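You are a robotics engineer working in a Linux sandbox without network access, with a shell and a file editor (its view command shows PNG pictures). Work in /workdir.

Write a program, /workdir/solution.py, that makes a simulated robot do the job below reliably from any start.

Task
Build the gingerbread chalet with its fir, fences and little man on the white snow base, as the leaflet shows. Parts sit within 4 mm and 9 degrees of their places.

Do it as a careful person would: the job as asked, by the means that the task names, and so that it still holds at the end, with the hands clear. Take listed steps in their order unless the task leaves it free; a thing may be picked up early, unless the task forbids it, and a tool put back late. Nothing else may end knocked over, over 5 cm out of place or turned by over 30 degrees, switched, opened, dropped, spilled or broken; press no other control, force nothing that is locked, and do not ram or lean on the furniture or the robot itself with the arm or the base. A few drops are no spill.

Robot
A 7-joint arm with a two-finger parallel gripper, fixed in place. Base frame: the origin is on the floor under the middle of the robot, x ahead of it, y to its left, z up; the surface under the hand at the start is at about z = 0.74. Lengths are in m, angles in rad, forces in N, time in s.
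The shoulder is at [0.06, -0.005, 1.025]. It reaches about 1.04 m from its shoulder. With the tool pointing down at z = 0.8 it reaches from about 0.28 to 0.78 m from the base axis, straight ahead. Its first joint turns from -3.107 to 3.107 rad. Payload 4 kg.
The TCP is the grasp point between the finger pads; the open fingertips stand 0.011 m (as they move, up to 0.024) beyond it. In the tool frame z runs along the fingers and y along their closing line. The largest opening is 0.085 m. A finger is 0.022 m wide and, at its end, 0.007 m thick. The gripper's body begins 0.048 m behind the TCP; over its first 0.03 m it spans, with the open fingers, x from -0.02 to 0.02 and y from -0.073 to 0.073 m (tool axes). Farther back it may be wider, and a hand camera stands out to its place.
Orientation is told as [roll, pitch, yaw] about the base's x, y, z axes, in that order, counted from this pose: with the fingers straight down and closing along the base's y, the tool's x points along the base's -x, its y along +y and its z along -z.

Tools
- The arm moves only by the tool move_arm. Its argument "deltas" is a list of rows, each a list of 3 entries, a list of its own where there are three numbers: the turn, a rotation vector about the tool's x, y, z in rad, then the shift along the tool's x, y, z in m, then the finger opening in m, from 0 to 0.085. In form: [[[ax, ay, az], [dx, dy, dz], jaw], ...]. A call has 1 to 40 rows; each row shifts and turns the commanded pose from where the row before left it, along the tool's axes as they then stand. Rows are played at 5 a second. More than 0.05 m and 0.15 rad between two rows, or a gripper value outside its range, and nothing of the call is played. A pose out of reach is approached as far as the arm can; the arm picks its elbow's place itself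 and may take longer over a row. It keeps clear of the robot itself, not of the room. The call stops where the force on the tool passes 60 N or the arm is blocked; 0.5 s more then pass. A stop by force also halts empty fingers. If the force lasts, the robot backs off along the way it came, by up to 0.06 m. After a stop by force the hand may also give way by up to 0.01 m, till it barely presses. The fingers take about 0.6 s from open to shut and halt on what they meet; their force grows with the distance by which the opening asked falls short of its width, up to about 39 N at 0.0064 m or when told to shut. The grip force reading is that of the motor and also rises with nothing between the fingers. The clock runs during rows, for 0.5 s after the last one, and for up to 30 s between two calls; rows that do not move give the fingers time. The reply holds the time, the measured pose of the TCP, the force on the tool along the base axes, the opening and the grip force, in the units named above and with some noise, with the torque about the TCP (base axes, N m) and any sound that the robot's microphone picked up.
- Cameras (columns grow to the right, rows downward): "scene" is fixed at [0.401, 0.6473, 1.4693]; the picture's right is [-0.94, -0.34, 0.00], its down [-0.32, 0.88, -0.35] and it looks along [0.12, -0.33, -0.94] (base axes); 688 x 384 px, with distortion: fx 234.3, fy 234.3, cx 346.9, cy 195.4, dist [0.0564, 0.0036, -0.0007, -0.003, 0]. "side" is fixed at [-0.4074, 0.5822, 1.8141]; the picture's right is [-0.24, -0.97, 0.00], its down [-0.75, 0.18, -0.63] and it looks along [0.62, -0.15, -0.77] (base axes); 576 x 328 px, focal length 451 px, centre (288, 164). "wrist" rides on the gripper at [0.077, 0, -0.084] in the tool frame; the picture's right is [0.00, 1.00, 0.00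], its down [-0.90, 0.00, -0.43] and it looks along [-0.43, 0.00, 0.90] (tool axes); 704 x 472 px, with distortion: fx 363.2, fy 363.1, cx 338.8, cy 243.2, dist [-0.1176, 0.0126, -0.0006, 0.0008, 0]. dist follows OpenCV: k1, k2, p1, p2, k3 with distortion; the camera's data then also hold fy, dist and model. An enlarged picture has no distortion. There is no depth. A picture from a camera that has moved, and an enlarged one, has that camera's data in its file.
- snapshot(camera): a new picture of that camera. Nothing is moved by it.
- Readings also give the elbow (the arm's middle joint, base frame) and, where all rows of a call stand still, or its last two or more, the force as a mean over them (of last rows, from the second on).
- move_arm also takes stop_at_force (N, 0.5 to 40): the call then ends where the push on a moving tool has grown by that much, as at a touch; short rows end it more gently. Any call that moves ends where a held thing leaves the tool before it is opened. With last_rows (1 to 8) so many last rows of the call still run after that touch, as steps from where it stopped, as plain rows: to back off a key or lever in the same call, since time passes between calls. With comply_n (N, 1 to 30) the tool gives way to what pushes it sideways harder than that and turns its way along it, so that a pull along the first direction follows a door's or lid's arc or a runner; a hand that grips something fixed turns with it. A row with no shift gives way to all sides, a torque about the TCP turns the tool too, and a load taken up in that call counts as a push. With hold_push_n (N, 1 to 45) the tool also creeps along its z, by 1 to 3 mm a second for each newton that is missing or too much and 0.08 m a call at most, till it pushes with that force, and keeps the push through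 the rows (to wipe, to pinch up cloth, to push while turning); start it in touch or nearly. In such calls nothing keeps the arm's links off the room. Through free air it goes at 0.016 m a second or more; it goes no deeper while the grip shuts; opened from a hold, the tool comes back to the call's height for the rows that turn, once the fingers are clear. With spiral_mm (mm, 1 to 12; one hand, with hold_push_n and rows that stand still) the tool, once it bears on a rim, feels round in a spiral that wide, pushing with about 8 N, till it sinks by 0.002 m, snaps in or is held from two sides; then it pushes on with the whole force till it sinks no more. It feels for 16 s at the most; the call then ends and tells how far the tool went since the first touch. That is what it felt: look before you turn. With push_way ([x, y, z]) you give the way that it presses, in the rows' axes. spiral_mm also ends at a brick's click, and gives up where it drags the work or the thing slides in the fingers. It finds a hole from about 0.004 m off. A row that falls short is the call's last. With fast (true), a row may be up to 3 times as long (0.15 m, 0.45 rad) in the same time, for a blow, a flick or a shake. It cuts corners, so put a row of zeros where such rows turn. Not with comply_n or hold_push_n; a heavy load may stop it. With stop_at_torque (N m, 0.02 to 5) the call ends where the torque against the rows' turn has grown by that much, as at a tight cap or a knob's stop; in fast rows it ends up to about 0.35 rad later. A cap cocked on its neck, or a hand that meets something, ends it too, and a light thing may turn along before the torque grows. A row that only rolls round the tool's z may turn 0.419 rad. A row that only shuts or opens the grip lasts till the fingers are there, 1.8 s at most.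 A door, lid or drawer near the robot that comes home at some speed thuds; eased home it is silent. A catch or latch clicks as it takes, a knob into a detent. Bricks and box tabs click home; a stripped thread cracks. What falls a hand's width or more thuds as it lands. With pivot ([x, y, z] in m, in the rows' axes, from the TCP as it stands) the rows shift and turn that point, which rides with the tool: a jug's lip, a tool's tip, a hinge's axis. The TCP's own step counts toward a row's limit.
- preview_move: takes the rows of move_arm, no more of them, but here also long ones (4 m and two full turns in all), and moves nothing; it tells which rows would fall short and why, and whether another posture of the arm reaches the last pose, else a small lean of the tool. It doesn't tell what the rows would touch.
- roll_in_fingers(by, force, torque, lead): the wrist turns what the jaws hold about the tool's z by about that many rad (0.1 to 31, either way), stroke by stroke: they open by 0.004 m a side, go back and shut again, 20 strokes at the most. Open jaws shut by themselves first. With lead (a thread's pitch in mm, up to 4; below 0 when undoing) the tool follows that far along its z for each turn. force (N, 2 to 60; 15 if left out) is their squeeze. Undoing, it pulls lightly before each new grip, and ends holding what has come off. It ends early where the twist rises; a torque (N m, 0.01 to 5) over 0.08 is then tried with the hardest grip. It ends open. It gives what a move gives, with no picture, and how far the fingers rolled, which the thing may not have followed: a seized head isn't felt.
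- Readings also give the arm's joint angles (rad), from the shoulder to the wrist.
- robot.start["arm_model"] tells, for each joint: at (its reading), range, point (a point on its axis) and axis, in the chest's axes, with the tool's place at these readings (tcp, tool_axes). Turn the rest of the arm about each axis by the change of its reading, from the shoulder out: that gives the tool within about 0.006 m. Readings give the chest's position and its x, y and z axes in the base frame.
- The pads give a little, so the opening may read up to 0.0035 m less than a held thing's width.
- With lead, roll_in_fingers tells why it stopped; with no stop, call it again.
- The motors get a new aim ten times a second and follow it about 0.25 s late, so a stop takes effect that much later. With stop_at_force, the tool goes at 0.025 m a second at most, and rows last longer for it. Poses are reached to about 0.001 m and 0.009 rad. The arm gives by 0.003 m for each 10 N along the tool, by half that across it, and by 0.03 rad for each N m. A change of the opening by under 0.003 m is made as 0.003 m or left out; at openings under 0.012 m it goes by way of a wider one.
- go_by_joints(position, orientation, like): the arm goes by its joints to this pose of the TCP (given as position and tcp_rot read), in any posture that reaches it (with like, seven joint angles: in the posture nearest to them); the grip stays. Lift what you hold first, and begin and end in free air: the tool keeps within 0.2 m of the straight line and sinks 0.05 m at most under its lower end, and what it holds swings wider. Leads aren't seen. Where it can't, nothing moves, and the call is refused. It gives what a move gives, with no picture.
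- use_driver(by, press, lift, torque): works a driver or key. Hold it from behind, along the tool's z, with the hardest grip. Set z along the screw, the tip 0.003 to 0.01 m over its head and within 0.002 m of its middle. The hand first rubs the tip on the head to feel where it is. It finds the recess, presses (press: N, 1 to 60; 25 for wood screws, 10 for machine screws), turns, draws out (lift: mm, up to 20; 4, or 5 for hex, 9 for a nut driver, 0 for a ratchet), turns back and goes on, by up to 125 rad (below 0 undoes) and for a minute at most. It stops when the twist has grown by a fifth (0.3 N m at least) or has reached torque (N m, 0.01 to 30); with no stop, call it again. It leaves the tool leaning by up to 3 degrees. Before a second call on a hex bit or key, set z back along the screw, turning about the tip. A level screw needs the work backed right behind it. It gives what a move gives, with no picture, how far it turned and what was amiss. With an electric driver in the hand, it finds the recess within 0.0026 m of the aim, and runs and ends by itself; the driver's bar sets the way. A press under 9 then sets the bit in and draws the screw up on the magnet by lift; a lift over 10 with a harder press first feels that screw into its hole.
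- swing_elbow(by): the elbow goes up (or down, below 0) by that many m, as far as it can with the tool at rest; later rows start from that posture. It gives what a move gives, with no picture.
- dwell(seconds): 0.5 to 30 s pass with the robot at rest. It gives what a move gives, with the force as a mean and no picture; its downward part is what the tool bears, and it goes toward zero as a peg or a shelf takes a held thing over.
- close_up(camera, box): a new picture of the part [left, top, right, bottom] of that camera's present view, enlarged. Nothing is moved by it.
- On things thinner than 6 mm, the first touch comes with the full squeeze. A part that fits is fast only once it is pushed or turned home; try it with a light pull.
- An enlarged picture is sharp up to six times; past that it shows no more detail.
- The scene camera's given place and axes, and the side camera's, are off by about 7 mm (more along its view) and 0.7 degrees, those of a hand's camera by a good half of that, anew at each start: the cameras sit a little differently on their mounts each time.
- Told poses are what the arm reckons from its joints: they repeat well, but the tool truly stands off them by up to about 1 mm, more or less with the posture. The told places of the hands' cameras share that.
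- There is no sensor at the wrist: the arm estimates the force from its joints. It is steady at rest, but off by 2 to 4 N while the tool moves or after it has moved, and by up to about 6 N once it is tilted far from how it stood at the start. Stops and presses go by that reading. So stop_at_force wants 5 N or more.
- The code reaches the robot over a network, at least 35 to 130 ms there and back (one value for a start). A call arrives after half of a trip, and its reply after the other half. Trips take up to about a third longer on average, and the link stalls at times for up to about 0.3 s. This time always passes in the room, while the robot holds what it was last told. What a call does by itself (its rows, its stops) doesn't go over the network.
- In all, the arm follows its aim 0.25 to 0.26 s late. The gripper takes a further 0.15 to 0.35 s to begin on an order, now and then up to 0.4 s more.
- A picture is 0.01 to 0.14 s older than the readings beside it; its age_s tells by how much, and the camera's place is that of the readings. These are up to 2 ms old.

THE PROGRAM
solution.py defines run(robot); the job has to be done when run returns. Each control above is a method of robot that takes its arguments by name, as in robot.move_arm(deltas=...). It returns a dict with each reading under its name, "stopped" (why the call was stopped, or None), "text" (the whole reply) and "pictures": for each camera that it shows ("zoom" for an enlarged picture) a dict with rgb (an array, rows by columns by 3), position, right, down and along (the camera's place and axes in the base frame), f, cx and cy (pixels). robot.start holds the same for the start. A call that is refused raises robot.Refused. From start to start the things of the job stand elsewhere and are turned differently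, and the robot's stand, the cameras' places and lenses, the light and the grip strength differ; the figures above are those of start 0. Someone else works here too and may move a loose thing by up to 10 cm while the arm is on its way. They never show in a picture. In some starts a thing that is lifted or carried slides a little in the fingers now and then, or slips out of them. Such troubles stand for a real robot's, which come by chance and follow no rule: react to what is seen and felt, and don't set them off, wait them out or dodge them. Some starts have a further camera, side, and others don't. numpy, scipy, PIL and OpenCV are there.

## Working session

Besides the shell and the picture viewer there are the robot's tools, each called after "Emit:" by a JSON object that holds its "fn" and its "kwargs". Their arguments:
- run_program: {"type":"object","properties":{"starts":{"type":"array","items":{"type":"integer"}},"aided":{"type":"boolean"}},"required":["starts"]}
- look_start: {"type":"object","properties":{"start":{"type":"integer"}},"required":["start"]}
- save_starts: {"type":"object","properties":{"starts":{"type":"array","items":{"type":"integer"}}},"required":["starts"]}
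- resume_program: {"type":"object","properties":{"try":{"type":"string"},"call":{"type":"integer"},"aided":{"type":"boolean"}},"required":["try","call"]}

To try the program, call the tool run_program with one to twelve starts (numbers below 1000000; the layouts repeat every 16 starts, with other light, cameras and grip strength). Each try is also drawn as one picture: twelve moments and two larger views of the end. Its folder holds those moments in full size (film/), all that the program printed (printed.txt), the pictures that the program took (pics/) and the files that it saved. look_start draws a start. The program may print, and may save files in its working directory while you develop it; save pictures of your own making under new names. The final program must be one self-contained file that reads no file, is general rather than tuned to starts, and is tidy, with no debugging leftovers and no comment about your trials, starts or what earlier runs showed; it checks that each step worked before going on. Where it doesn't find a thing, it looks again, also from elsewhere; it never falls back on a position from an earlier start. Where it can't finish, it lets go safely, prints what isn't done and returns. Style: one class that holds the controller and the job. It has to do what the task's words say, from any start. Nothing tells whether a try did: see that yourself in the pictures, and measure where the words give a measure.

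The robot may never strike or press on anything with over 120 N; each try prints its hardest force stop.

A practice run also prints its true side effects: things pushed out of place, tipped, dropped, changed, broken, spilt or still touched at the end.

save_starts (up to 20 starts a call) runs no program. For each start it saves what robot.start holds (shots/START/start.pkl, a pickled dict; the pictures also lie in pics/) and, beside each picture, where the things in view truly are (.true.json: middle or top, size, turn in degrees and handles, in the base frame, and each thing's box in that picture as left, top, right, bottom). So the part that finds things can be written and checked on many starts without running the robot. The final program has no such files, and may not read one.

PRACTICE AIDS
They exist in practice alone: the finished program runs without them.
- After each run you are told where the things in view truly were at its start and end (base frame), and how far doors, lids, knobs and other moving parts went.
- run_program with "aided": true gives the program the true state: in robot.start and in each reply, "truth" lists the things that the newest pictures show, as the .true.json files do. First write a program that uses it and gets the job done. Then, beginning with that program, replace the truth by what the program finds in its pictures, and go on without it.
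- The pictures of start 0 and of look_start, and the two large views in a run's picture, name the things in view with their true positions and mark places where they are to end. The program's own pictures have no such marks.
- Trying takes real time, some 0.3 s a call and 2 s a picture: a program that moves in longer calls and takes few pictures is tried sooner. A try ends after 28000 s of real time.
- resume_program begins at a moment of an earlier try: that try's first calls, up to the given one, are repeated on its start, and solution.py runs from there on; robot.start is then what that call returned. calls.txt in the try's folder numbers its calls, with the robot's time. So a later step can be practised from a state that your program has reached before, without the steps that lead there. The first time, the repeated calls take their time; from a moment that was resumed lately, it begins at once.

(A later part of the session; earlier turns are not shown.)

```bash
cd /workdir; cat src/c_job.py
```

```text
    def outline_of(self, body, grow=8.0):
        """Points that frame a body in a picture."""
        corners = carry(body.pose, body.shape.corners)
        return np.vstack([corners + grow * np.array(way) for way in product((-1, 1), repeat=3)])

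    def outlooks(self, part):
        """Up to three tool poses from which the camera sees a part, each adding the most to those before it."""
        middle, found, chosen = carry(part.pose, part.shape.middle), [], []
        for heading, lean in [(heading, 0.7) for heading in np.linspace(-2.4, 2.4, 9)] + [(-2.7, 0.35), (2.7, 0.35)]:
            tool = self.vantage(middle, 190, heading, lean)
            if tool is not None:
                view = Record(**{**vars(self.wrist), "pose": tool @ self.mount, "hand": hand(tool, WIDEST, False)})
                seen = self.outline(part, view)
                slope = np.c_[seen.outward, np.cross(seen.points - middle, seen.outward) / 30]
                found.append((tool, slope.T * seen.trust ** 2 @ slope / 3))
        known, last = np.eye(6), self.tool
        while found and len(chosen) < 3:
            best = np.argmax([np.linalg.slogdet(known + gain)[1] - 0.3 * np.linalg.norm(difference(last, tool)[3:])
                              for tool, gain in found])
            last, gain = found.pop(best)
            known = known + gain
            chosen.append(last)
        return chosen

    def find_at(self, part, where, sure=False):
        """Looks whether a part is at or near a pose, from one side and in doubt from more.

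        Less of its outline has to show where it is sure to have been put there.
        """
        part.pose, views = where, []
        bodies = [body for body in self.scene() if body is not part and body.shape is not SLOT_FLOOR]
        for tool in self.outlooks(part):
            if not self.travel(tool, WIDEST):
                continue
            views.append(self.look(self.outline_of(solid(part.shape, where), 15)))
            tried = []
            for shift, turn in ((1.5, 0.025), (6, 0.15))[:len(views)]:
                part.pose, spread = where, np.r_[[shift] * 3, turn, turn, turn * (part.kind != "candy")]
                support = self.fit(part, views, spread, 3.5 * shift, part.shape.middle)
                sunk = -min(clearance([part], [body], 0.1) for body in bodies)
                doubt = 0.02 * shift + max(0.0, 0.55 - self.filled(part, views)) + 0.1 * max(0.0, sunk - 2.5)
                tried.append((support - doubt, part.pose))
            support, part.pose = max(tried, key=lambda each: each[0])
            near = self.apart(part, where) < 0.5
            if support > 0.7 - (0.14 if sure and near else 0.08) * len(views) and (near or len(views) > 1):
                return True
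            if support < 0.1 * len(views):
                break
        part.pose = where
        return False

    @staticmethod
    def apart(part, where):
        """How far a part is from a pose, as a share of what is allowed."""
        middle = pose(part.shape.middle)
        miss = difference(where @ middle, part.pose @ middle)
        if part.kind == "candy":
            miss[3:] = np.cross(where[:3, 2], part.pose[:3, 2])
        return max(np.linalg.norm(miss[:3]) / 4, np.linalg.norm(miss[3:]) / np.radians(9))

    def locate(self, part, guesses):
        """Finds a part, trying the likely poses first and then about the way between them. Tells whether it did."""
        way = np.linspace(guesses[0][:3, 3], guesses[-1][:3, 3], 20)
        part.lost = not (any(self.find_at(part, where, sure=k == 0) for k, where in enumerate(guesses))
                         or any(self.find_near(part, point, guesses[0][:3, 2]) for point in self.sightings(part, way)))
        return not part.lost

    def sightings(self, part, way):
        """Looks all over the board, then again from other sides, and gives points at which a lost part may be."""
        part.lost, given = True, []
        for heading, lean in ((0, 0.45), (1.5, 0.3), (-1.5, 0.3)):
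            views = [self.look_at(carry(self.board.pose, (x, -20, 0)), 360, heading, lean) for x in (-250, 0, 250)]
            limit = len(given) + 4
            for point in self.blotches(part, [view for view in views if view], way):
                if len(given) < limit and all(np.linalg.norm(point - other) > 35 for other in given):
                    given.append(point)
                    yield point

    def best_pose(self, part, views, point):
        """The support and the pose, turned in any way, that suit the views best for a part about a point."""
        middle, rolling, tried, poses = part.shape.middle, part.kind != "candy", [], []
        stances = [np.eye(4), UPRIGHT] + [pose(turn=(lean, 0, 0)) @ pose(turn=UP * tilt)
                                          for lean in (0.8, 1.5) for tilt in (0, 1.5, -1.5)]
        seeds = [pose(point + self.random.normal(size=3) * 12, UP * heading) @ stance @ pose(-middle)
                 for heading in np.radians(np.arange(0, 360, 30)) for stance in (stances if rolling else [UPRIGHT])]
        for where in self.likely_poses(part, views, seeds, (14, 14, 10, 0.2, 0.2, 0.25 * rolling)):
            corners = carry(where, part.shape.corners)
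            if all(abs(corners - carry(other, part.shape.corners)).max() > 6 for other in poses):
                poses.append(where)
        for where, facing in product(poses[:14], (np.eye(4), ABOUT_FACE)[:1 + (part.kind == "roof")]):
            part.pose = where @ facing
            support = self.fit(part, views, (3, 3, 3, 0.1, 0.1, 0.08 * rolling), 10, middle)
            tried.append((support * self.filled(part, views) ** 0.5 + 0.04 * part.pose[2, 2], part.pose))
        return max(tried, key=lambda each: each[0])

    def find_near(self, part, point, facing):
        """Looks whether a part lies or stands about a point. Of two faces that look alike, it keeps this one ahead."""
        around = point + 90 * np.array(list(product((-1, 1), (-1, 1), (0, 0.5))))
        views = [self.look_at(point, 240, heading, 0.4, around) for heading in (-1.8, 0, 1.8)]
        views = [view for view in views if view]
        support, where = self.best_pose(part, views, point) if views else (0.0, None)
        if support < 0.3 or not self.find_at(part, where, sure=support > 0.5):
            return False
        if part.kind != "roof" and part.pose[:3, 2] @ facing < 0:
            part.pose = part.pose @ ABOUT_FACE
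        height = self.over_ground(part, part.pose)
        part.pose = shifted(part.pose, -UP * height * (abs(height) < 3))
        return True

    # ------------------------------------------------------------------------------ planning

    @staticmethod
    def lies_flat(part):
        return part.kind != "candy" and abs(part.pose[2, 2]) > 0.8

    def grips(self, part):
        """The ways to hold a part, each with a cost, the tool's pose in the part's axes and the width held.

        Only an exact grip will do to put the part in its place.
        """
        kind, half, holds = part.kind, part.shape.high[2], []
        tilts = np.radians(np.arange(-60, 61, 10))
        x_axis, y_axis, z_axis = np.eye(3)
        if kind == "candy":
            holds = [(abs(tilt) + 0.1 * k + abs(z) / 20, x_axis, (0, 0, z), tilt, depth - pad_corner(tilt),
                      2 * CANDY_RADIUS) for tilt in tilts for k, depth in enumerate((3.5, 2.2)) for z in (0, -20, 20)]
        for cost, spot, depths in FACE_GRIPS.get(kind, ()):
            holds += [(cost + 0.1 * k + abs(tilt), z_axis, (*spot, 0), tilt, depth, 2 * half)
                      for tilt in tilts for k, depth in enumerate(depths)]
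        for cost, spot, width, depths in EDGE_GRIPS.get(kind, ()):
            holds += [(cost + 0.1 * k + abs(tilt), x_axis, (0, *spot), tilt, depth, width)
                      for tilt in tilts for k, depth in enumerate(depths)]
        if kind == "roof":
            holds += [(0.5 + 0.2 * k + 0.3 * abs(tilt), y_axis, (-3 * np.sin(tilt), 39, pad_corner(tilt) - depth),
                       tilt, 0, ROOF_WIDTH) for tilt in tilts for k, depth in enumerate((8, 3.3, 2.2))]
        exact = len(holds)
        if self.lies_flat(part) and kind != "roof":
            spot, width = FLAT_GRIPS[kind]
            holds += [(1 + 0.5 * k, x_axis, (0, spot - 11 * np.cos(tilt) * (tilt > 0), pad_corner(tilt) + over - half),
                       np.pi / 2 - tilt, 0, width) for tilt in tilts[tilts >= 0] for k, over in enumerate((1.9, 3.5))]
        for (k, (cost, closing, spot, tilt, depth, width)), side in product(enumerate(holds), (-1, 1)):
            way = pose(turn=closing * tilt)[:3, :3] @ -(z_axis if closing is y_axis else y_axis)
            tool = frame(np.cross(side * closing, way), side * closing, way, spot + (depth - fingertip(width)) * way)
            askew = tool[2 if closing is y_axis else 1, 0] * (-0.3 if closing is y_axis else 1.5)
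            yield Record(cost=cost + max(0.0, askew), tool=tool, width=width, exact=k < exact)
            if self.lies_flat(part) and part.pose[2, 2] < 0 and (closing is y_axis or k >= exact):
                yield Record(cost=cost, tool=ABOUT_FACE @ tool, width=width, exact=False)

    def goals(self, part, place):
        """The spots at which a part is in this place on the base."""
        stance = inverse(UPRIGHT) if part.kind == "roof" else np.eye(4)
        return [spot_at(self.base.pose @ each @ inverse(stance), stance, GATES[part.kind], place=each,
                        drop=3.5 * (part.kind == "candy"))
                for each in ([place, place @ ABOUT_FACE] if part.kind in TWO_FACED else [place])]

    def stands(self, part):
        """The spots at which a part can be set down in an empty stand."""
        lean, room = (0.26, 2.2) if part.kind == "roof" else (0.3, 1.2)
        gates = [gate(RAIL_HEIGHT, (0, 0, part.shape.high[2]), lean=lean, room=room)] * (part.kind != "candy")
        owners = [other for other in self.parts if other is part or other.place is not None
                  and (part.kind, other.kind) in (("roof", "roof"), ("roof", "wall"))]
        return [spot_at(owner.stand @ facing, stance, gates, 0.4 * (owner.kind != part.kind))
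                for owner, facing, stance in product(owners, (np.eye(4), ABOUT_FACE), self.stances(part))]

    @staticmethod
    def stances(part):
        """The ways in which a part can stand: on its foot, and a roof also on its ends."""
        return [np.eye(4)] + [pose((side * 39, 58, 0), (0, 0, side * np.pi / 2))
                              for side in (-1, 1) if part.kind == "roof"]

    def clearings(self, part):
        """The free spots on the board and the base at which a part that lies flat can be stood up or laid turned."""
        facing = np.eye(4) if part.pose[2, 2] > 0 else ABOUT_FACE
        flat = inverse(UPRIGHT) @ pose(part.shape.high[2] * UP) @ facing @ pose(-part.shape.middle)
        places = [self.board.pose @ pose((x, -112, 0)) for x in (-320, -200, 240)]
        places.append(self.base.pose @ pose((70, -12, 0)))
        spots = [spot_at(where @ pose(turn=UP * heading) @ UPRIGHT, stance, risk=1.0) for where, heading, stance
                 in product(places, np.radians(np.arange(0, 360, 45)), [flat] + self.stances(part)[-1:])]
        return [spot for spot in spots if clearance([solid(part.shape, shifted(spot.seat @ spot.stance, 5 * UP))],
                                                    self.obstacles(part)) > 4]

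    def origin(self, part, place):
        """The spot at which a part is now."""
        spot = min(self.stands(part) + self.goals(part, place),
                   key=lambda spot: self.apart(part, spot.seat @ spot.stance))
        if self.apart(part, spot.seat @ spot.stance) > 5:
            spot = spot_at(pose(part.pose[:3, 3]) @ UPRIGHT)
        return spot_at(spot.seat, inverse(spot.seat) @ part.pose, spot.gates)

    @staticmethod
    def entry(spot):
        """The distance from a spot within which a part must keep to its way."""
        return max([0.0] + [each.height for each in spot.gates])

    def effort(self, part, spot, grip, things):
        """How awkward a grip is on a part at a spot (a cost), or None where it is out of reach or has no room."""
        way, entry = spot.seat[:3, 1], self.entry(spot)
        where = shifted(spot.seat @ spot.stance, way * spot.drop)
        lifted = [shifted(where @ grip.tool, way * by) for by in (entry / 2, entry + HOVER)]
        backed = [where @ grip.tool @ pose((0, 0, -by)) for by in (0, 20, BACK_OFF)]
        postures, steepness = [], -backed[0][2, 2]
        if steepness < 0.4 or spot.place is not None and not grip.exact:
            return None
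        for end in (backed[0], lifted[-1], backed[-1]):
            postures.append(self.posture(end))
            if postures[-1] is None:
                return None
        opened = min(WIDEST, grip.width + (TAKING_ROOM if spot.place is None else LEAVING_ROOM))
        room, itself = 4.5, [solid(part.shape, where)]
        for poses, gap, bodies in ((backed, opened, things + itself), ([backed[0]] + lifted, grip.width, things)):
            for end in poses:
                room = clearance(hand(end, gap), bodies, room)
                if room < 1.5:
                    return None
        strain = max(max(0.0, 0.5 - q[3]) + max(0.0, q[5] - 1.8) + max(0.0, abs(q[6]) - 2.6) for q in postures)
        eye = (lifted[-1] @ self.mount)[:3, 3]
        sight = carry(where, part.shape.points[::20]) + way * (entry + 2) - eye
        hidden = (first_hits(things, eye, unit(sight))[1] < np.linalg.norm(sight, axis=1) - 3).mean()
        return (0.1 * (4.5 - room) + 0.3 * strain + 0.005 * abs(postures[0][6]) + 2 * hidden
                + 2 * max(0.0, 0.65 - steepness) + spot.risk)

    def plan(self, part, place):
        """The first leg of the easiest way to bring a part to its place, if need be by way of other spots."""
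        things, grips = self.obstacles(part), sorted(self.grips(part), key=lambda grip: grip.cost)
        spots = [self.origin(part, place)] + self.goals(part, place)
        onward = dict.fromkeys(range(1, len(spots)), 0.0)
        spots += self.stands(part) + (self.clearings(part) if self.lies_flat(part) else [])
        stops = range(len(onward) + 1, len(spots))
        effort = lru_cache(None)(lambda spot, k: self.effort(part, spots[spot], grips[k], things))

        def leg(known, other):
            best = (np.inf, 0)
            for k, grip in enumerate(grips):
                if grip.cost < best[0] and effort(known, k) is not None and effort(other, k) is not None:
                    best = min(best, (grip.cost + effort(known, k) + effort(other, k), k))
            return best

        for _ in range(3):
            cost, k, spot = min((first + rest, k, spot) for spot, rest in onward.items() for first, k in [leg(0, spot)])
            if cost < np.inf:
                return Record(cost=cost, grip=grips[k].tool, width=grips[k].width, origin=spots[0], goal=spots[spot])
< truncated lines 243-268 >
...catters. A firm grip is the last resort for gingerbread, which it dents;
        it would break the other parts.
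        """
        soft, take = part.colour == "ginger", self.aim
        across = soft and width > 60
        for attempt in range(0 if across and part.kind == "gable" else 45):
            squeeze = 0.75 if part.colour == "green" else 1.6 if across else 0.8
            squeeze += soft * max(0, attempt - 12) * (0.02 if across else 0.005)
            enough = max(1.7, (2.7 if across or width < 12 else 2.1) - 0.1 * max(0, attempt - 28))
            self.set_jaw(width - squeeze)
            if self.squeeze > 9 and soft:
                break
            if enough - 0.5 < self.squeeze < 9 and enough < self.grip_force() < 9:
                return abs(self.gap - width) < 3
            self.follow([take], width + 5)
        if not soft:
            return False
        self.set_jaw(min(self.jaw - 3, width - (4.6 if across else 2)))
        return self.grip_force() > 2 and abs(self.gap - width) < 6

    def grip_force(self):
        """The grip force as a mean of some readings."""
        readings = []
        for _ in range(3):
            self.set_jaw(self.jaw)
            readings.append(self.squeeze)
        return np.mean(readings)

    def holds(self):
        """Whether the fingers still press on the part that they took."""
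        return self.held is not None and (self.squeeze > 1.5 and not self.stopped or self.grip_force() > 0.7)

    def pick(self, part, plan, sure):
        """Takes a part with the planned grip and lifts it clear. Tells whether the hand holds it."""
        back = pose((0, 0, -BACK_OFF))
        if not self.travel(part.pose @ plan.grip @ back, plan.width + TAKING_ROOM):
            return False
        spread = (2, 0.3, 2, 0.02, 0.02, 0) if part.kind != "candy" else (2, 0.5, 3, 0, 0.02, 0)
        spread = abs(plan.origin.stance[:3, :3].T) @ np.reshape(spread, (2, 3)).T
        views = [self.look(self.outline_of(part))]
        support = self.fit(part, views, spread.T.ravel() * (0.4 if sure else 1), 7)
        if (support < 0.5 or self.filled(part, views) < 0.5) and not sure:
            return False
        take = part.pose @ plan.grip
        if not (self.follow([take @ back]) and self.follow([take], step=10, stop_at_force=10)
                and self.settle(take, 0.8) and self.grasp(part, plan.width)):
            self.let_go(plan.width)
            return False
        miss = difference(take, self.tool) * (1, 0, 1, 0, 1, 0)
        self.held, part.grip, part.place = part, plan.grip @ pose(miss[:3], miss[3:]), None
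        pressed = (part.shape.points - part.shape.middle) @ plan.grip[:3, 1] * (part.shape.faces[0] @ plan.grip[:3, 1])
        part.trim = -0.023 * pressed * (plan.width == ROOF_WIDTH)  # a roof gives across its width
        part.support, part.play, part.taken = 0.8, FIRST_PLAY, (part.grip, part.trim, FIRST_PLAY)
        self.pull_out(part, plan.origin)
        return self.holds()

    def pull_out(self, part, spot):
        """Takes the held part clear of a spot, the way that it goes in."""
        height = carry(inverse(spot.seat), (self.aim @ inverse(part.grip) @ inverse(spot.stance))[:3, 3])[1]
        self.follow([shifted(self.aim, spot.seat[:3, 1] * max(0.0, self.entry(spot) + HOVER - height))], step=6)

    def let_go(self, width):
        """Opens the fingers and draws them back."""
        self.set_jaw(width + LEAVING_ROOM)
        self.held = None
        self.follow([self.aim @ pose((0, 0, -BACK_OFF))], step=12)

    def watch(self, part, points=None):
        """Looks how the held part sits in the fingers. Gives the view and how the part has moved, in its own axes.

        It is sought where it was last seen and where it was taken, and farther off if neither suits the view.
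        """
        before, outline = part.grip, self.outline_of(solid(part.shape, self.tool @ inverse(part.grip)), 5)
        view = self.look(outline if points is None else np.vstack([outline, points]))
        closing, pads = np.round(abs(before[:3, 1])), carry(before, (0, 0, fingertip(self.gap) - 6))
        last, tried = (before, part.trim, part.play), []
        for guess, scale, doubt in ((last, 1, 0.0), (part.taken, 1, 0.15), (last, 3.3, 0.21)):
            if scale > 1 and max(each[1] for each in tried) > part.support - 0.15:
                break
            grip, part.trim, (across, down, turn) = guess
            part.pose = self.tool @ inverse(grip)
            loose = np.r_[(across + (down - across) * abs(part.pose[2, :3])) * (1 - closing), turn * closing]
            self.fit(part, [view], np.r_[0.4 * closing, 0.006 * (1 - closing)], 2.5, pads)
            support = self.fit(part, [view], scale * loose, 2 + 3.6 * scale, pads)
            tried.append((support - doubt, support, part.pose, part.trim.copy()))
        _, part.support, part.pose, part.trim = max(tried, key=lambda each: each[0])
        part.grip, part.play = inverse(part.pose) @ self.tool, PLAY
        edges = self.edges(part, view, 1.2)
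        if edges:  # the next view is compared with this one, so that flaws of the outline don't pass for a slide
            offsets, merit = self.nearest_edges(edges, 0.0, 0.5)
            part.trim[edges.index] = np.clip(part.trim[edges.index] + offsets * (merit > 0.1), -1, 1)
        return view, before @ inverse(part.grip)

    def study(self, part, goal, reach):
        """Looks at the held part and at what it goes into in one picture, so that their errors cancel."""
        view, _ = self.watch(part, self.outline_of(solid(part.shape, goal.seat @ goal.stance), 25))
        if goal.place is not None:
            self.base_moved |= self.fit(self.base, [view], (1.5, 1.5, 0.3, 0.001, 0.001, 0.01), reach) < 0.45
            goal.seat = self.base.pose @ goal.place @ inverse(goal.stance)
            if part.kind == "upper_fir" and carry(inverse(goal.seat), part.pose[:3, 3])[1] > FIR_HEIGHT:
                goal.sway = carry(inverse(goal.seat), self.fir_top(view))[0]
            if abs(goal.sway) < SLIGHT_SWAY:
                goal.seat = goal.seat @ pose((goal.sway, 0, 0))

    def fir_top(self, view):
        """Where a view shows the top of the lower fir half, which can lean in its slot."""
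        fir = next(part for part in self.parts if part.kind == "lower_fir")
        upright, tried = self.base.pose @ fir.place, []
        for lean, reach in ((0.03, 4), (0.08, 12)):
            fir.pose = upright
            support = self.fit(fir, [view], (0.6, 0.2, 0.6, lean, 0.01, 0.01), reach)
            tried.append((support - 2 * lean, fir.pose))
        fir.pose = upright
        return carry(max(tried + [(0.3, upright)], key=lambda each: each[0])[1], (0, FIR_HEIGHT, 0))

    @staticmethod
    def holding(part, goal, where):
        """The tool's pose that has the held part at this pose in the axes of its seat."""
        return goal.seat @ where @ goal.stance @ part.grip

    def threading(self, part, goal, tight, aside):
        """The tool's poses that take the held part up to a gate and through it, leaning as far as there is room."""
        things, grip = self.obstacles(part), goal.stance @ part.grip
        upright = self.holding(part, goal, pose((0, tight.height - 2, 0)))
        room = min(2.5, clearance(hand(upright, self.gap), things) - 0.3)
        seen, shares = np.sign((grip @ self.mount)[0, 3]), (1.0, 0.7, 0.4, 0.0)
        for tip, share, face in product(np.outer(shares, (seen, -seen)).ravel(), shares, tight.faces):
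            corner = tight.corner * (np.sign(tip), 1, face)
            towards = np.sign([tip * tight.tilt, 0, face * share * tight.lean]) * (1, 0, tight.room)

            def dipped(depth, along, across, tilt, lean):
                at = corner + aside + (0, tight.height - depth, tight.beside) + towards * (along, 0, across)
                turn = pose(turn=(face * lean * share * tight.lean, 0, 0)) @ pose(turn=(0, 0, -tip * tilt * tight.tilt))
                return self.holding(part, goal, pose(at) @ turn @ pose(-corner))

            highest, lowest = dipped(*DIP[1]), dipped(2, 0, 0, 1, 1)
            if all(self.posture(end) is not None for end in (highest, lowest)):
                if clearance(hand(lowest, self.gap), things) > room:
                    break
        by_edges = abs(grip[0, 1]) > 0.5 and abs(tip) == 1
        stages = DIP + (FACE_FIRST if by_edges else END_FIRST) * bool(towards.any()) + [(tight.depth, 0.3, 0, 0, 0)]
        legs = []
        for before, after in zip(np.array(stages), np.array(stages[1:])):
            count = int(abs(after - before) @ (0.4, 0, 0, 20 * tight.tilt, 20 * tight.lean)) + 1
            legs.append([dipped(*stage) for stage in np.linspace(before, after, count + 1)[1:]])
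        legs.append([self.holding(part, goal, pose((0, tight.height - tight.depth, tight.beside)))])
        return [dipped(*DIP[0])] + legs[0], [tool for leg in legs[1:] for tool in leg + leg[-1:]]

    def went_in(self, part, goal, path, slack):
        """Follows a path into a spot. Tells whether the part went along, with no corner held back by the slack."""
        meant = carry(path[-1] @ inverse(part.grip), part.shape.corners)
        if not self.follow(path, step=3, stop_at_force=10) or not self.holds():
            return False
        turned = np.linalg.norm(difference(np.eye(4), self.watch(part)[1])[3:])
        lags = (carry(part.pose, part.shape.corners) - meant) @ goal.seat[:3, 1]
        return lags.max() < slack and lags.min() > -4 and turned < 0.09

    def release_height(self, part, goal):
        """How close to its seat the hand can take the held part, as it now sits in the fingers; None if not close."""
        things = self.obstacles(part)
        for height in goal.drop + np.array([0.5, 2.0, 3.5, 5.0]):
            if clearance(hand(self.holding(part, goal, pose((0, height, 0))), self.gap), things) > 0.8:
                return height
        return None

    def thread(self, part, goal, tight):
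        """Takes the held part through a gate; where it doesn't go through, it tries anew a little aside."""
        for attempt in range(5):
            if goal.place is not None and self.release_height(part, goal) is None:
                break
            aside = self.random.normal(size=3) * (1, 0, 1) * min(0.3 * attempt, 0.7)
            aside[0] += goal.sway * (abs(goal.sway) >= SLIGHT_SWAY and tight is goal.gates[0])
            approach, passage = self.threading(part, goal, tight, aside)
            if (self.follow(approach, step=8, stop_at_force=12) and self.settle(approach[-1], 0.5)
                    and self.went_in(part, goal, passage, 2.6)):
                return True
            self.follow([shifted(self.aim, (tight.depth + 2.5) * goal.seat[:3, 1])], step=3)
            if not self.holds():
                break
            self.study(part, goal, 2)
            if part.support < 0.3:
                break
        return False

    def put(self, part, goal):
        """Takes the held part to a spot and down into its seat. Tells whether it is there, still held."""
        entry, on_base = self.entry(goal), goal.place is not None
        if on_base and self.base_moved or not self.cross(self.holding(part, goal, pose((0, entry + HOVER, 0)))):
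            return False
        for height, step in ((entry + HOVER, 25), (entry + goal.drop + 5, 8)):
            if not self.holds():
                return False
            self.study(part, goal, 6)
            target = self.holding(part, goal, pose((0, height, 0)))
            if on_base and self.base_moved or not self.follow([target], step=step, stop_at_force=25):
                return False
        self.study(part, goal, 2)
        if all(self.thread(part, goal, tight) for tight in goal.gates):
            height = self.release_height(part, goal) or goal.drop + 5
            if self.went_in(part, goal, [self.holding(part, goal, pose((0, height, 0)))], 4.0) or not on_base:
                return self.holds()
        self.pull_out(part, goal)
        return False

    def set_down(self, part, spot):
        """Lowers a part that goes into no seat onto the spot that it came from, so that it is not dropped."""
        if self.travel(self.holding(part, spot, pose((0, self.entry(spot) + HOVER, 0)))):
            self.follow([self.holding(part, spot, pose((0, self.entry(spot), 0)))], step=3, stop_at_force=6)

    def seated(self, part, place):
        """The pose on the base in which a part is all the way down in this place, or None if it is not."""
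        for goal in self.goals(part, place):
            where, middle = goal.seat @ goal.stance, part.shape.middle
            if self.apart(part, where) < 1 and (carry(part.pose, middle) - carry(where, middle))[2] < 1.9:
                return goal.place
        return None

    def bring(self, part, place):
        """Brings a part to its place, starting anew after each mishap. Tells whether it is there."""
        for attempt in range(8):
            plan = self.plan(part, place)
            if plan is None:
                return False
            guesses = [part.pose]
            if self.pick(part, plan, sure=attempt > 0):
                guesses.append(plan.goal.seat @ plan.goal.stance)
            for goal in (plan.goal, plan.goal, plan.origin):
                if self.holds() and self.put(part, goal):
                    leans = (0, 0.35, -0.35) if goal.risk else (0,)
                    guesses = [goal.seat @ pose(turn=(lean, 0, 0)) @ goal.stance for lean in leans] + guesses[:1]
                    break
            else:
                if self.holds():
                    self.set_down(part, plan.origin)
            if self.held:
                self.let_go(plan.width)
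            if self.base_moved and not self.find_base() or not self.locate(part, guesses):
                return False
            part.place = self.seated(part, place)
            if part.place is not None:
                return True
        return False

    def missing(self):
        """The kinds of the parts that are not in their places."""
        return [part.kind for part in self.parts if part.place is None]

    def build(self):
        """Does the leaflet's steps in their order and tells what, if anything, is left undone."""
        if not self.survey():
            print("Nothing is built: the snow base on its board was not found.")
            return
        for kind, _, _, places in STEPS:
            if RESTS_ON.get(kind) in self.missing():
                continue
            parts = [part for part in self.parts if part.kind == kind]
            for part, place in 2 * list(zip(parts, self.best_order(parts, places))):  # one may be in the other's way
                if part.place is None and not part.lost:
                    self.bring(part, place)
        self.withdraw()
        print("Not in place: " + ", ".join(self.missing()) if self.missing() else "The chalet is built.")


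def run(robot):
    ChaletBuilder(robot).build()
```

```bash
cd /workdir; cat src/a_geo.py
```

```text
"""Builds the gingerbread chalet on the snow base.

Every thing is modelled as a prism. The prisms' outlines are fitted to the edges in the wrist
camera's pictures, and the same prisms keep the hand clear of what stands around.
Lengths are in mm, angles in rad, and poses are 4 x 4 matrices.
"""
from functools import lru_cache
from itertools import cycle, product
from types import SimpleNamespace as Record

import cv2
import numpy as np
from scipy.ndimage import gaussian_filter1d
from scipy.optimize import least_squares
from scipy.spatial.transform import Rotation


# ---------------------------------------------------------------------------------- geometry

def pose(at=(0, 0, 0), turn=(0, 0, 0)):
    """The pose with this origin and this rotation vector."""
    result = np.eye(4)
    result[:3, :3] = cv2.Rodrigues(np.array(turn, float))[0]
    result[:3, 3] = at
    return result


def frame(x, y, z, at=(0, 0, 0)):
    """The pose with these axes and this origin."""
    result = np.eye(4)
    result[:3] = np.column_stack([x, y, z, at])
    return result


def inverse(a):
    return frame(*a[:3, :3], at=-a[:3, 3] @ a[:3, :3])


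def carry(a, points):
    """Points given in a pose's own axes, in the axes that the pose is given in."""
    return np.asarray(points) @ a[:3, :3].T + a[:3, 3]


def shifted(a, by):
    return pose(by) @ a


def difference(a, b):
    """The shift and the turn that lead from pose a to pose b, in a's axes."""
    step = inverse(a) @ b
    return np.r_[step[:3, 3], Rotation.from_matrix(step[:3, :3]).as_rotvec()]


def between(a, b, share):
    """The pose that lies this share of the way from a to b."""
    step = difference(a, b) * share
    return a @ pose(step[:3], step[3:])


def unit(v):
    return v / (np.linalg.norm(v, axis=-1, keepdims=True) + 1e-12)


def dot(a, b):
    return (a * b).sum(-1)


def rectangle(width, height, x=0.0, y=0.0):
    return [(x + i * width / 2, y + j * height / 2) for i, j in ((-1, -1), (1, -1), (1, 1), (-1, 1))]


def arc(x, y, radius, first, last, count):
    angles = np.radians(np.linspace(first, last, count))
    return [(x + radius * np.cos(a), y + radius * np.sin(a)) for a in angles]


def mirrored(half):
    """A whole outline from its right half."""
    return list(half) + [(-x, y) for x, y in half[::-1] if x > 1e-6]


def prism(loops, low, high, bevel=0.0, spacing=2.0, marks=()):
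    """An outline in x and y (the first loop, less the others), drawn out along z.

    It holds samples of its edges, each with its direction and the normals of its two faces, and samples of the
    round marks on its faces, each given by a point, a direction, a radius and a colour.
    """
    loops = [np.array(loop, float) for loop in loops]
    starts, ends, samples = [], [], []
    for k, loop in enumerate(loops):
        depth = sum(cv2.pointPolygonTest(np.float32(other), tuple(loop[0]), False) > 0
                    for j, other in enumerate(loops) if j != k)
        if (cv2.contourArea(np.float32(loop), True) > 0) == bool(depth % 2):
            loop = loop[::-1]
        starts.append(loop)
        ends.append(np.roll(loop, -1, 0))
        sides = np.c_[ends[-1] - loop, np.zeros(len(loop))]
        normals = unit(np.cross(sides, (0, 0, 1)))
        for corner, side, normal, before in zip(loop, sides, normals, np.roll(normals, 1, 0)):
            edges = [((*corner, z), side, (0, 0, cap)) for z, cap in ((low, -1), (high, 1))]
            if np.cross(before, normal)[2] > 0:
                edges.append(((*corner, low), np.array([0, 0, high - low]), before))
            for start, along, other in edges:
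                count = max(1, round(np.linalg.norm(along) / spacing))
                share = (np.arange(count)[:, None] + 0.5) / count
                facts = np.r_[unit(along), normal, other, k > 0 and other[2] == 1, np.zeros(4)]
                samples.append(np.c_[start + share * along, np.tile(facts, (count, 1))])
    for (point, along, radius, colour), way in product(marks, (-1, 1)):
        samples.append(np.r_[point, np.multiply(along, way), np.zeros(7), radius, colour])
    starts, samples = np.vstack(starts), np.vstack(samples)
    corners = np.vstack([np.c_[starts, np.full(len(starts), z)] for z in (low, high)])
    return Record(loops=loops, starts=starts, sides=np.vstack(ends) - starts, bevel=bevel, corners=corners,
                  low=corners.min(0), high=corners.max(0), middle=(corners.min(0) + corners.max(0)) / 2,
                  points=samples[:, :3], along=samples[:, 3:6], faces=(samples[:, 6:9], samples[:, 9:12]),
                  hole_rim=samples[:, 12] > 0, radius=samples[:, 13], tone=samples[:, 14:] + 12,
                  cloud=np.vstack([samples[samples[:, 13] == 0, :3], corners]))


def covers(shape, points):
    """Which of the points lie within the prism's outline."""
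    offset = points[:, None, :2] - shape.starts
    crossing = (offset[..., 1] < 0) != (offset[..., 1] < shape.sides[:, 1])
    left = offset[..., 0] * shape.sides[:, 1] < offset[..., 1] * shape.sides[:, 0]
    return (crossing & (left == (shape.sides[:, 1] > 0))).sum(1) % 2 == 1


def nearest(shape, points, limit):
    """The least distance of the points from the prism (below 0 inside), up to the limit."""
    points = points[((points > shape.low - limit) & (points < shape.high + limit)).all(1)]
    if not len(points):
        return limit
    offset = points[:, None, :2] - shape.starts
    share = np.clip(dot(offset, shape.sides) / dot(shape.sides, shape.sides), 0, 1)
    across = np.linalg.norm(offset - share[..., None] * shape.sides, axis=2).min(1)
    across[covers(shape, points)] *= -1
    along = np.maximum(shape.low[2] - points[:, 2], points[:, 2] - shape.high[2])
    outside = np.hypot(np.maximum(across, 0), np.maximum(along, 0))
    return min(limit, (outside + np.minimum(np.maximum(across, along), 0)).min())


def clearance(movers, others, limit=12.0):
    """The least distance between two groups of bodies, up to the limit."""
    for bodies, targets in ((movers, others), (others, movers)):
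        cloud = np.vstack([carry(body.pose, body.shape.cloud) for body in bodies])
        corners = np.vstack([carry(body.pose, body.shape.corners) for body in targets])
        cloud = cloud[((cloud > corners.min(0) - limit) & (cloud < corners.max(0) + limit)).all(1)]
        for body in targets:
            limit = nearest(body.shape, carry(inverse(body.pose), cloud), limit)
            if limit <= 0:
                return limit
    return limit


def first_hits(bodies, eye, rays):
    """For each ray from the eye, the number of the first body that it meets (or -1), and how far off."""
    which, distance = np.full(len(rays), -1), np.full(len(rays), np.inf)
    for k, body in enumerate(bodies):
        shape, origin = body.shape, carry(inverse(body.pose), eye)
        local = rays @ body.pose[:3, :3] + 1e-9
        bounds = np.stack([(shape.low - origin) / local, (shape.high - origin) / local])
        enter, leave = bounds.min(0), bounds.max(0)
        near = np.flatnonzero((enter.max(1) < leave.min(1)) & (leave.min(1) > 0))
        if not len(near):
            continue
        way, enter, leave = local[near], enter[near, 2], leave[near, 2]
        offset = shape.starts - origin[:2]
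        slant = way[:, :1] * shape.sides[:, 1] - way[:, 1:2] * shape.sides[:, 0] + 1e-12
        far = (offset[:, 0] * shape.sides[:, 1] - offset[:, 1] * shape.sides[:, 0]) / slant
        share = (offset[:, 0] * way[:, 1:2] - offset[:, 1] * way[:, :1]) / slant
        met = (share >= 0) & (share <= 1) & (far > np.maximum(enter, 0)[:, None]) & (far < leave[:, None])
        far = np.where(met, far, np.inf).min(1)
        far = np.where((enter > 0) & covers(shape, origin + enter[:, None] * way), enter, far)
        nearer = far < distance[near]
        which[near[nearer]], distance[near[nearer]] = k, far[nearer]
    return which, distance


def project(view, points):
    """Pixel coordinates of points in a camera's view."""
    local = carry(inverse(view.pose), points)
    flat = local[..., :2] / np.maximum(local[..., 2:], 1.0)
    radius = np.minimum(dot(flat, flat), 4.0)[..., None]
    return view.centre + view.focal * flat * (1 + view.bend[0] * radius + view.bend[1] * radius ** 2)


def in_picture(view, pixels, margin=1):
    return ((pixels >= margin) & (pixels <= view.size - 1 - margin)).all(-1)


def tint(rgb):
    """Colours as two ratios and a brightness; shade changes the ratios but little."""
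    red, green, blue = np.log(np.maximum(rgb, 0) + 12.0).reshape(-1, 3).T
    return np.c_[red - green, green - blue, 0.25 * green]


def sample(image, pixels):
    return cv2.remap(image, pixels.astype(np.float32), None, cv2.INTER_LINEAR, borderMode=cv2.BORDER_REPLICATE)


# ----------------------------------------------------------------------------------- the kit
# A flat part's own axes: x across it, y up from the middle of its foot, z out of its front.
# The base's and the board's axes: z up from the middle of the top, the front towards -y.

UP = np.array([0.0, 0.0, 1.0])
UPRIGHT = pose(turn=(np.pi / 2, 0, 0))
ABOUT_FACE = pose(turn=(0, np.pi, 0))
TABLE_HEIGHT, BOARD_THICKNESS, BASE_THICKNESS, SLOT_DEPTH, RAIL_HEIGHT = 740.0, 12.0, 26.0, 12.0, 8.0
GABLE_HEIGHT, FIR_HEIGHT, ROOF_WIDTH, CANDY_RADIUS = 107.0, 76.0, 78.0, 6.5

COLOURS = dict(ginger=(140, 78, 42), man=(160, 114, 58), board=(165, 135, 100), rail=(150, 116, 82),
               cream=(160, 146, 122), green=(72, 110, 55), chocolate=(48, 34, 26), candy=(160, 100, 106),
               snow=(183, 185, 189), slot=(30, 45, 65), marble=(172, 170, 168))

FIR_SIDE = [(15, 0), (15, 16), (30.6, 16), (19, 37), (25.5, 37), (14.1, 58), (19.6, 58)]
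PICKETS = [corner for x in (21, 7) for corner in
           ((x + 5.4, 30.3), (x + 5.4, 35.8), (x, 41.3), (x - 5.4, 35.8), (x - 5.4, 30.3))]
OUTLINES = dict(
    gable=[mirrored([(45, 0), (45, 62), (30, 77), (35.3, 82), (36.8, 87), (29.3, 94), (24.6, 92.6),
                     (19.4, 87.6), (0, GABLE_HEIGHT)])],
    wall=[rectangle(68, 58, y=29)],
    door=[mirrored([(14, 0)] + arc(0, 40, 14, 0, 90, 7))],
    roof=[rectangle(116, ROOF_WIDTH, y=39), rectangle(13, 19, -40, 43), rectangle(13, 19, 40, 43)],
    lower_fir=[mirrored(FIR_SIDE + [(10.2, FIR_HEIGHT), (4.4, FIR_HEIGHT), (4.4, 43)])],
    upper_fir=[mirrored([(4.4, 44), (4.4, 0)] + FIR_SIDE + [(0, 94)])],
    fence=[mirrored([(28, 0), (28, 30.3)] + PICKETS)],
    man=[mirrored([(15, 0), (15, 16), (17, 19), (9.6, 37.7), (10.3, 42.2), (21, 39.3), (24, 42.4), (23, 47)]
                  + arc(0, 60.5, 10.3, -56, 90, 7))],
)
RED, YELLOW, LIME, BROWN, WHITE = (165, 35, 40), (185, 160, 70), (130, 140, 82), (105, 62, 36), COLOURS["snow"]
BAUBLES = [((side * x, y, face * 4.6), UP, 2.2, colour) for side, face in product((-1, 1), repeat=2)
           for x, y, colour in ((17.7, 23, RED), (14.3, 42.5, YELLOW), (10.2, 62, WHITE))]
ICING = ([((side * 10.4, y), (0, 1, 0), 0.8, WHITE) for side in (-1, 1) for y in range(16, 40, 4)]
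         + [((10.3 * x, 40 + 10.3 * y), (-y, x, 0), 0.8, WHITE) for x, y in arc(0, 0, 1, 10, 170, 9)]
         + [((0, 34.3), (x, y, 0), 2.75, YELLOW) for x, y in arc(0, 0, 1, 0, 135, 4)])
SWEETS = [((side * x, y, 4.3), along, 3.2, colour) for side in (-1, 1) for along in np.eye(3)[:2]
          for x, y, colour in ((48, 69, RED), (48, 27, RED), (16, 69, LIME), (16, 27, LIME),
                               (8, 49, YELLOW), (24, 49, YELLOW))]
STRIPES = [((x, y, z), (0, 1, 0) if y > 15 else (1, 0, 0), 0.55, BROWN)
           for x, y, z in product((-14, 0, 14), (14.2, 18, 23, 28), (-4.3, 4.3))]
MARKS = dict(door=[((*point, z), *rest) for point, *rest in ICING for z in (-4.3, 4.3)],
             roof=SWEETS, lower_fir=BAUBLES, upper_fir=BAUBLES, fence=STRIPES)
SHAPES = {kind: prism(loops, -half, half, 1.5, marks=MARKS.get(kind, ())) for kind, loops in OUTLINES.items()
          for half in [5 if kind in ("gable", "wall") else 4]}
SHAPES["candy"] = prism([arc(0, 0, CANDY_RADIUS, 0, 337.5, 16)], -55, 55, spacing=4)

CROSS = [(78 + x, 35 + y) for x, y in mirrored([(4.4, -15.4), (4.4, -4.4), (15.4, -4.4), (15.4, 4.4),
                                                (4.4, 4.4), (4.4, 15.4)])]
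BASE_RIM = [corner for k, (x, y) in enumerate(((1, 1), (-1, 1), (-1, -1), (1, -1)))
            for corner in arc(100 * x, 70 * y, 20, 90 * k, 90 * k + 90, 5)]
BASE = prism([BASE_RIM, rectangle(90.8, 90.8, -30, 30), rectangle(69.2, 69.2, -30, 30), CROSS,
              rectangle(28.8, 8.8, -30, -23.5), rectangle(56.8, 8.8, -78, -70), rectangle(56.8, 8.8, 18, -70),
              rectangle(30.8, 8.8, 78, -50)], -BASE_THICKNESS, 0, bevel=1.5)
SLOT_FLOOR = prism([rectangle(220, 156)], -SLOT_DEPTH, -0.3, spacing=30)
BOARD = prism([rectangle(778, 299)], -BOARD_THICKNESS, 0, bevel=1.5, spacing=8)
TABLE = prism([rectangle(3000, 3000)], TABLE_HEIGHT - 50, TABLE_HEIGHT, spacing=3000)
LEAFLET_ROOM = prism([[(152, -12), (700, -12), (700, 268), (264, 268)]], -400, 330, spacing=10)
SIDEWAYS = frame((0, 1, 0), (0, 0, 1), (1, 0, 0))


def in_slot(x, y, heading=0.0):
    """The place of a part that stands in one of the base's slots."""
    return pose((x, y, -SLOT_DEPTH), (0, 0, heading)) @ UPRIGHT


def on_slope(heading):
    """The place of a roof that hangs on the gables' pegs."""
    ridge = pose((-30, 30, GABLE_HEIGHT - SLOT_DEPTH), (0, 0, heading))
    return ridge @ pose(turn=(np.pi / 4, 0, 0)) @ pose((0, -ROOF_WIDTH - 1, 4))


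ON_RIDGE = pose((-30, 30, GABLE_HEIGHT - SLOT_DEPTH + 7.5)) @ UPRIGHT

# The leaflet's steps: the kind of part, its colour, its stands on the board, its places on the base.
STEPS = (
    ("gable", "ginger", ((-200, 40), (-200, 95)), (in_slot(-30, 70), in_slot(-30, -10))),
    ("wall", "ginger", ((-200, -15), (-200, -70)), (in_slot(-70, 30, -np.pi / 2), in_slot(10, 30, np.pi / 2))),
    ("door", "chocolate", ((300, 70),), (in_slot(-30, -23.5),)),
    ("roof", "ginger", ((-320, 20), (-320, 80)), (on_slope(-np.pi / 2), on_slope(np.pi / 2))),
    ("candy", "candy", ((-320, -50),), (ON_RIDGE,)),
    ("lower_fir", "green", ((185, 40),), (in_slot(78, 35),)),
    ("upper_fir", "green", ((185, 95),), (in_slot(78, 35, np.pi / 2),)),
    ("fence", "cream", ((300, -40), (300, 15)), (in_slot(-78, -70), in_slot(18, -70))),
    ("man", "man", ((185, -45),), (in_slot(78, -50),)),
)
TWO_FACED = ("gable", "wall", "candy", "lower_fir", "upper_fir")
RESTS_ON = dict(roof="gable", candy="roof", upper_fir="lower_fir")

# Grips by the faces: a cost, the spot (x, y) between the pads, how far past it the fingertips may reach.
FACE_GRIPS = dict(
    gable=((0, (0, 80), (18, 12)), (2, (-33, 52), (10, 4)), (2, (33, 52), (10, 4))),
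    wall=((0, (0, 44), (16, 10)), (2, (-22, 44), (10, 4)), (2, (22, 44), (10, 4))),
    roof=((0, (0, 50), (10, 0)),),
    lower_fir=((0, (0, 54), (16, 10, 4)),),
    upper_fir=((0, (0, 84), (5, 3)), (0.3, (-18, 50), (12, 4)), (0.3, (18, 50), (12, 4))),
    fence=((0, (0, 30), (10, 7, 4)),),
    man=((0, (0, 48), (14, 8)),),
)
# Grips by the side edges: a cost, the spot (y, z), the width there, how far past it the fingertips may reach.
EDGE_GRIPS = dict(
    door=((0, (34, 4), 28, (10, 6, 3)), (0.2, (34, 7), 28, (10, 6, 3))),
    fence=((0.3, (29, 0), 56, (9, 6, 3)),),
)
# Grips by the side edges of a part that lies flat: the spot (y) and the width there.
FLAT_GRIPS = dict(gable=(87, 73.0), wall=(31, 68), door=(29, 28), lower_fir=(37.5, 50.0), upper_fir=(37.5, 50.0),
                  fence=(22, 56), man=(43, 47.5))
# How far a held part may be off in the fingers (across, down, turned): once picked, and from look to look.
FIRST_PLAY, PLAY = (1.2, 0.7, 0.015), (0.25, 1.5, 0.025)
CHART_STEP = 4  # pixels
BACK_OFF, HOVER, TAKING_ROOM, LEAVING_ROOM, SLIGHT_SWAY = 55.0, 20.0, 14.0, 9.0, 1.5


def gate(height, corner=(0, 0, 0), tilt=0.0, lean=0.0, faces=(1, -1), beside=0.0, room=1.2, depth=6.0):
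    """A tight spot on a part's way down, met at this height over its seat and left behind at this depth.

    The part may be tilted in its plane and leant towards the given faces, so that a corner dips in with some room;
    it is then drawn against the walls and set upright. It is kept beside its line by the given distance.
    """
    return Record(height=height, corner=np.array(corner, float), tilt=tilt, lean=lean, faces=faces, beside=beside,
                  room=room, depth=depth)


def spot_at(seat, stance=np.eye(4), gates=(), risk=0.0, place=None, drop=0.0):
    """Where a part can be: a seat (y leads out of it), the part's stance in the seat's axes, the gates on the way in.

    A spot on the base has its place in the base's axes. The drop tells how far over its seat the part is let go,
    the sway how far the first gate has been seen to stand aside.
    """
    return Record(seat=seat, stance=stance, gates=gates, risk=risk, place=place, drop=drop, sway=0.0)


GATES = dict(
    gable=[gate(SLOT_DEPTH, (45, 0, 5), 0.04, 0.26)],
    wall=[gate(88), gate(72), gate(SLOT_DEPTH, (0, 0, 5), lean=0.26)],
    door=[gate(SLOT_DEPTH, (14, 0, 4), 0.16, 0.3, faces=(1,))],
    roof=[gate(11.5, beside=-1.2)],
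    candy=[],
    lower_fir=[gate(SLOT_DEPTH, (15, 0, 4), 0.11, 0.3)],
    upper_fir=[gate(FIR_HEIGHT, beside=3, depth=9), gate(43, beside=3), gate(32, depth=7), gate(SLOT_DEPTH)],
    fence=[gate(SLOT_DEPTH, (28, 0, 4), 0.08, 0.3)],
    man=[gate(SLOT_DEPTH, (15, 0, 4), 0.11, 0.3)],
)
# The stages of a corner's way through a gate: its depth, its shift to the end wall and (as a share of the room) to
# the face wall, the shares of tilt and lean. The wall to which the fingers don't give way is sought last.
DIP = [(-3, 0, 0, 0, 0), (-3, -2.2, -1, 1, 1), (1.4, -2.2, -1, 1, 1)]
END_FIRST = [(1.4, 0.85, -1, 1, 1), (1.6, 0.6, -1, 0, 1), (1.6, 0.5, 0.5, 0, 1), (3.0, 0.5, 0.35, 0, 0)]
FACE_FIRST = [(1.6, -2.2, 0.5, 1, 1), (3.0, -2.2, 0.35, 1, 0), (3.0, 0.5, 0.2, 1, 0), (3.5, 0.7, 0, 0, 0)]


# ---------------------------------------------------------------------------------- the hand

TOOL_DOWN = np.diag([-1.0, 1.0, -1.0])
WIDEST, PAD_LENGTH = 85.0, 37.5
LENGTHWISE = frame((1, 0, 0), (0, 0, 1), (0, -1, 0))
HAND_BODY = (
    (prism([mirrored([(20, -48), (40, -80), (40, -93)])], -20, 20, spacing=4), SIDEWAYS),
    (prism([arc(0, 0, 40, 0, 330, 12)], -250, -92, spacing=8), np.eye(4)),
    (prism([arc(0, 0, 52, 0, 315, 8)], -360, -250, spacing=12), np.eye(4)),
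    (prism([[(35, -128), (35, -115), (62, -100), (58, -90), (88, -76), (100, -104)]], -15, 15, spacing=4),
     LENGTHWISE),
    (prism([rectangle(47, 100, x=58.5)], -172, -132, spacing=6), np.eye(4)),
    (prism([rectangle(23, 32, x=-43.5)], -126, -80, spacing=4), np.eye(4)),
)


def fingertip(gap):
    """How far the fingertips stand beyond the TCP at this opening."""
    return np.sqrt(57.1 ** 2 - (gap / 2 - 4.9) ** 2) - 32


def pad_corner(tilt):
    """How much lower than the middle of its tip a pad reaches when it is tilted in its plane."""
    return max(7.5 * abs(np.sin(tilt)), 11 * abs(np.sin(tilt)) - 3.5 * np.cos(tilt))


@lru_cache(maxsize=None)
def finger_shapes(gap):
    """The pads, the fingers' backs and their linkages at this opening, with their poses in the tool's axes."""
    half, tip, shut = gap / 2, fingertip(gap), 1 - gap / WIDEST
    out, back = 62 - 7 * shut, -88 + 26 * shut
    pad = prism([mirrored([(7.5, tip), (11, tip - 3.5), (11, tip - PAD_LENGTH)])], half, half + 7)
    finger = prism([[(half + 7, tip - 6), (half + 13, tip - 10), (half + 14, tip - 38), (half + 7, tip - 38)]], -8, 8)
    linkage = prism([[(half + 1.5, tip - 39), (half + 14, tip - 37), (half + 30, tip - 43), (half + 34, tip - 52),
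                      (out + 8, back), (out, back - 9), (8, -90), (8, -72)]], -20, 20, spacing=3)
    return [(shape, pose(turn=(0, 0, turn)) @ axes) for turn in (0, np.pi)
            for shape, axes in ((pad, LENGTHWISE), (finger, SIDEWAYS), (linkage, SIDEWAYS))]


def solid(shape, where, colour=None):
    """A body: a prism at a pose."""
    return Record(shape=shape, pose=where, colour=colour)


def hand(tool, gap, whole=True):
    """The hand's bodies at this pose and opening; only the fingers and the palm unless whole."""
    shapes = finger_shapes(int(round(gap))) + list(HAND_BODY if whole else HAND_BODY[:1])
    return [solid(shape, tool @ where) for shape, where in shapes]
```

```bash
cd /workdir; sed -n 240,272p src/c_job.py; cat t43.py; cat mk.py
```

```text
            cost, k, spot = min((first + rest, k, spot) for spot, rest in onward.items() for first, k in [leg(0, spot)])
            if cost < np.inf:
                return Record(cost=cost, grip=grips[k].tool, width=grips[k].width, origin=spots[0], goal=spots[spot])
            onward = {stop: min(2 + rest + leg(spot, stop)[0] for spot, rest in onward.items()) for stop in stops}
            onward = {stop: rest for stop, rest in onward.items() if rest < np.inf}
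            if not onward:
                break
        return None

    def best_order(self, parts, places):
        """The order of a step's places in which its parts are the easiest to put in."""
        def cost(order):
            poses, total = [part.pose for part in parts], 0.0
            for part, place in zip(parts, order):
                plan = self.plan(part, place)
                total += plan.cost if plan else 100.0
                part.pose, part.place = self.base.pose @ place, place
            for part, where in zip(parts, poses):
                part.pose, part.place = where, None
            return total

        return min((places, places[::-1]), key=cost) if len(places) > 1 else places

    # ------------------------------------------------------------------------------ handling

    def grasp(self, part, width):
        """Shuts the fingers on a part, again and again, till they hold it lightly. Tells whether they do.

        The force that one closing gives scatters. A firm grip is the last resort for gingerbread, which it dents;
        it would break the other parts.
        """
        soft, take = part.colour == "ginger", self.aim
        across = soft and width > 60
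# replays the in-hand looks of logged runs with the present watch() and lists where it ends up elsewhere
from off import *
import re,glob
from multiprocessing import Pool
def go(run):
    holds=[]; lastL=None; out=[]; n=0
    for line in open(f'runs/{run}/log.txt'):
        if 'PICK -> True' in line: holds.append([])
        m=re.search(r'fit(\d+) L\[(\d+)\] (\w+)\* (\S+)/',line)
        if m and m[2]!=lastL: lastL=m[2]; holds[-1].append([int(m[1]),None,[]])
        if m: holds[-1][-1][2].append(float(m[4]))
        m=re.search(r'watch \[([^\]]*)\]\[([^\]]*)\]',line)
        if m: holds[-1][-1][1]=pose([float(x) for x in m[1].split()],np.array([float(x) for x in m[2].split()])/1000)
    for seq in holds:
        st=None; shown=0
        for k,(f,moved,sups) in enumerate(seq):
            c,b,views,d=load(run,f); v=views[0]; c.tool,c.gap=v.tool,v.gap; c.look=lambda points=None: v
            old=inverse(moved)@b.grip
            if st is None: st=dict(support=0.8,play=FIRST_PLAY,taken=(b.grip,b.trim,FIRST_PLAY),grip=b.grip,trim=b.trim)
            vars(b).update(st); c.watch(b); st={key:getattr(b,key) for key in st}; n+=1
            gap=abs(carry(inverse(b.grip),b.shape.corners)-carry(inverse(old),b.shape.corners)).max()
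            if abs(gap-shown)>1.0:
                shown=gap; out.append(f'{run[-2:]} F{f} {b.kind} look{k} gap {gap:.1f} old {sups[1:]} '+d6(np.eye(4),st['taken'][0]@inverse(old))+f' new {b.support:.2f} '+d6(np.eye(4),st['taken'][0]@inverse(b.grip)))
    return n,out
if __name__=='__main__':
    runs=[r[5:] for p in sys.argv[1:] for r in sorted(glob.glob(f'runs/{p}*'))]
    res=Pool(2).map(go,runs,1); print(sum(n for n,_ in res),'looks')
    for _,out in res:
        for l in out: print(l)
import sys
main=''.join(open('src/'+f).read() for f in ('a_geo.py','b_cls.py','c_job.py'))
open('main.py','w').write(main)
extra=''.join(open('src/'+f+'.py').read() for f in sys.argv[1:])
open('solution.py','w').write(main+extra)
```

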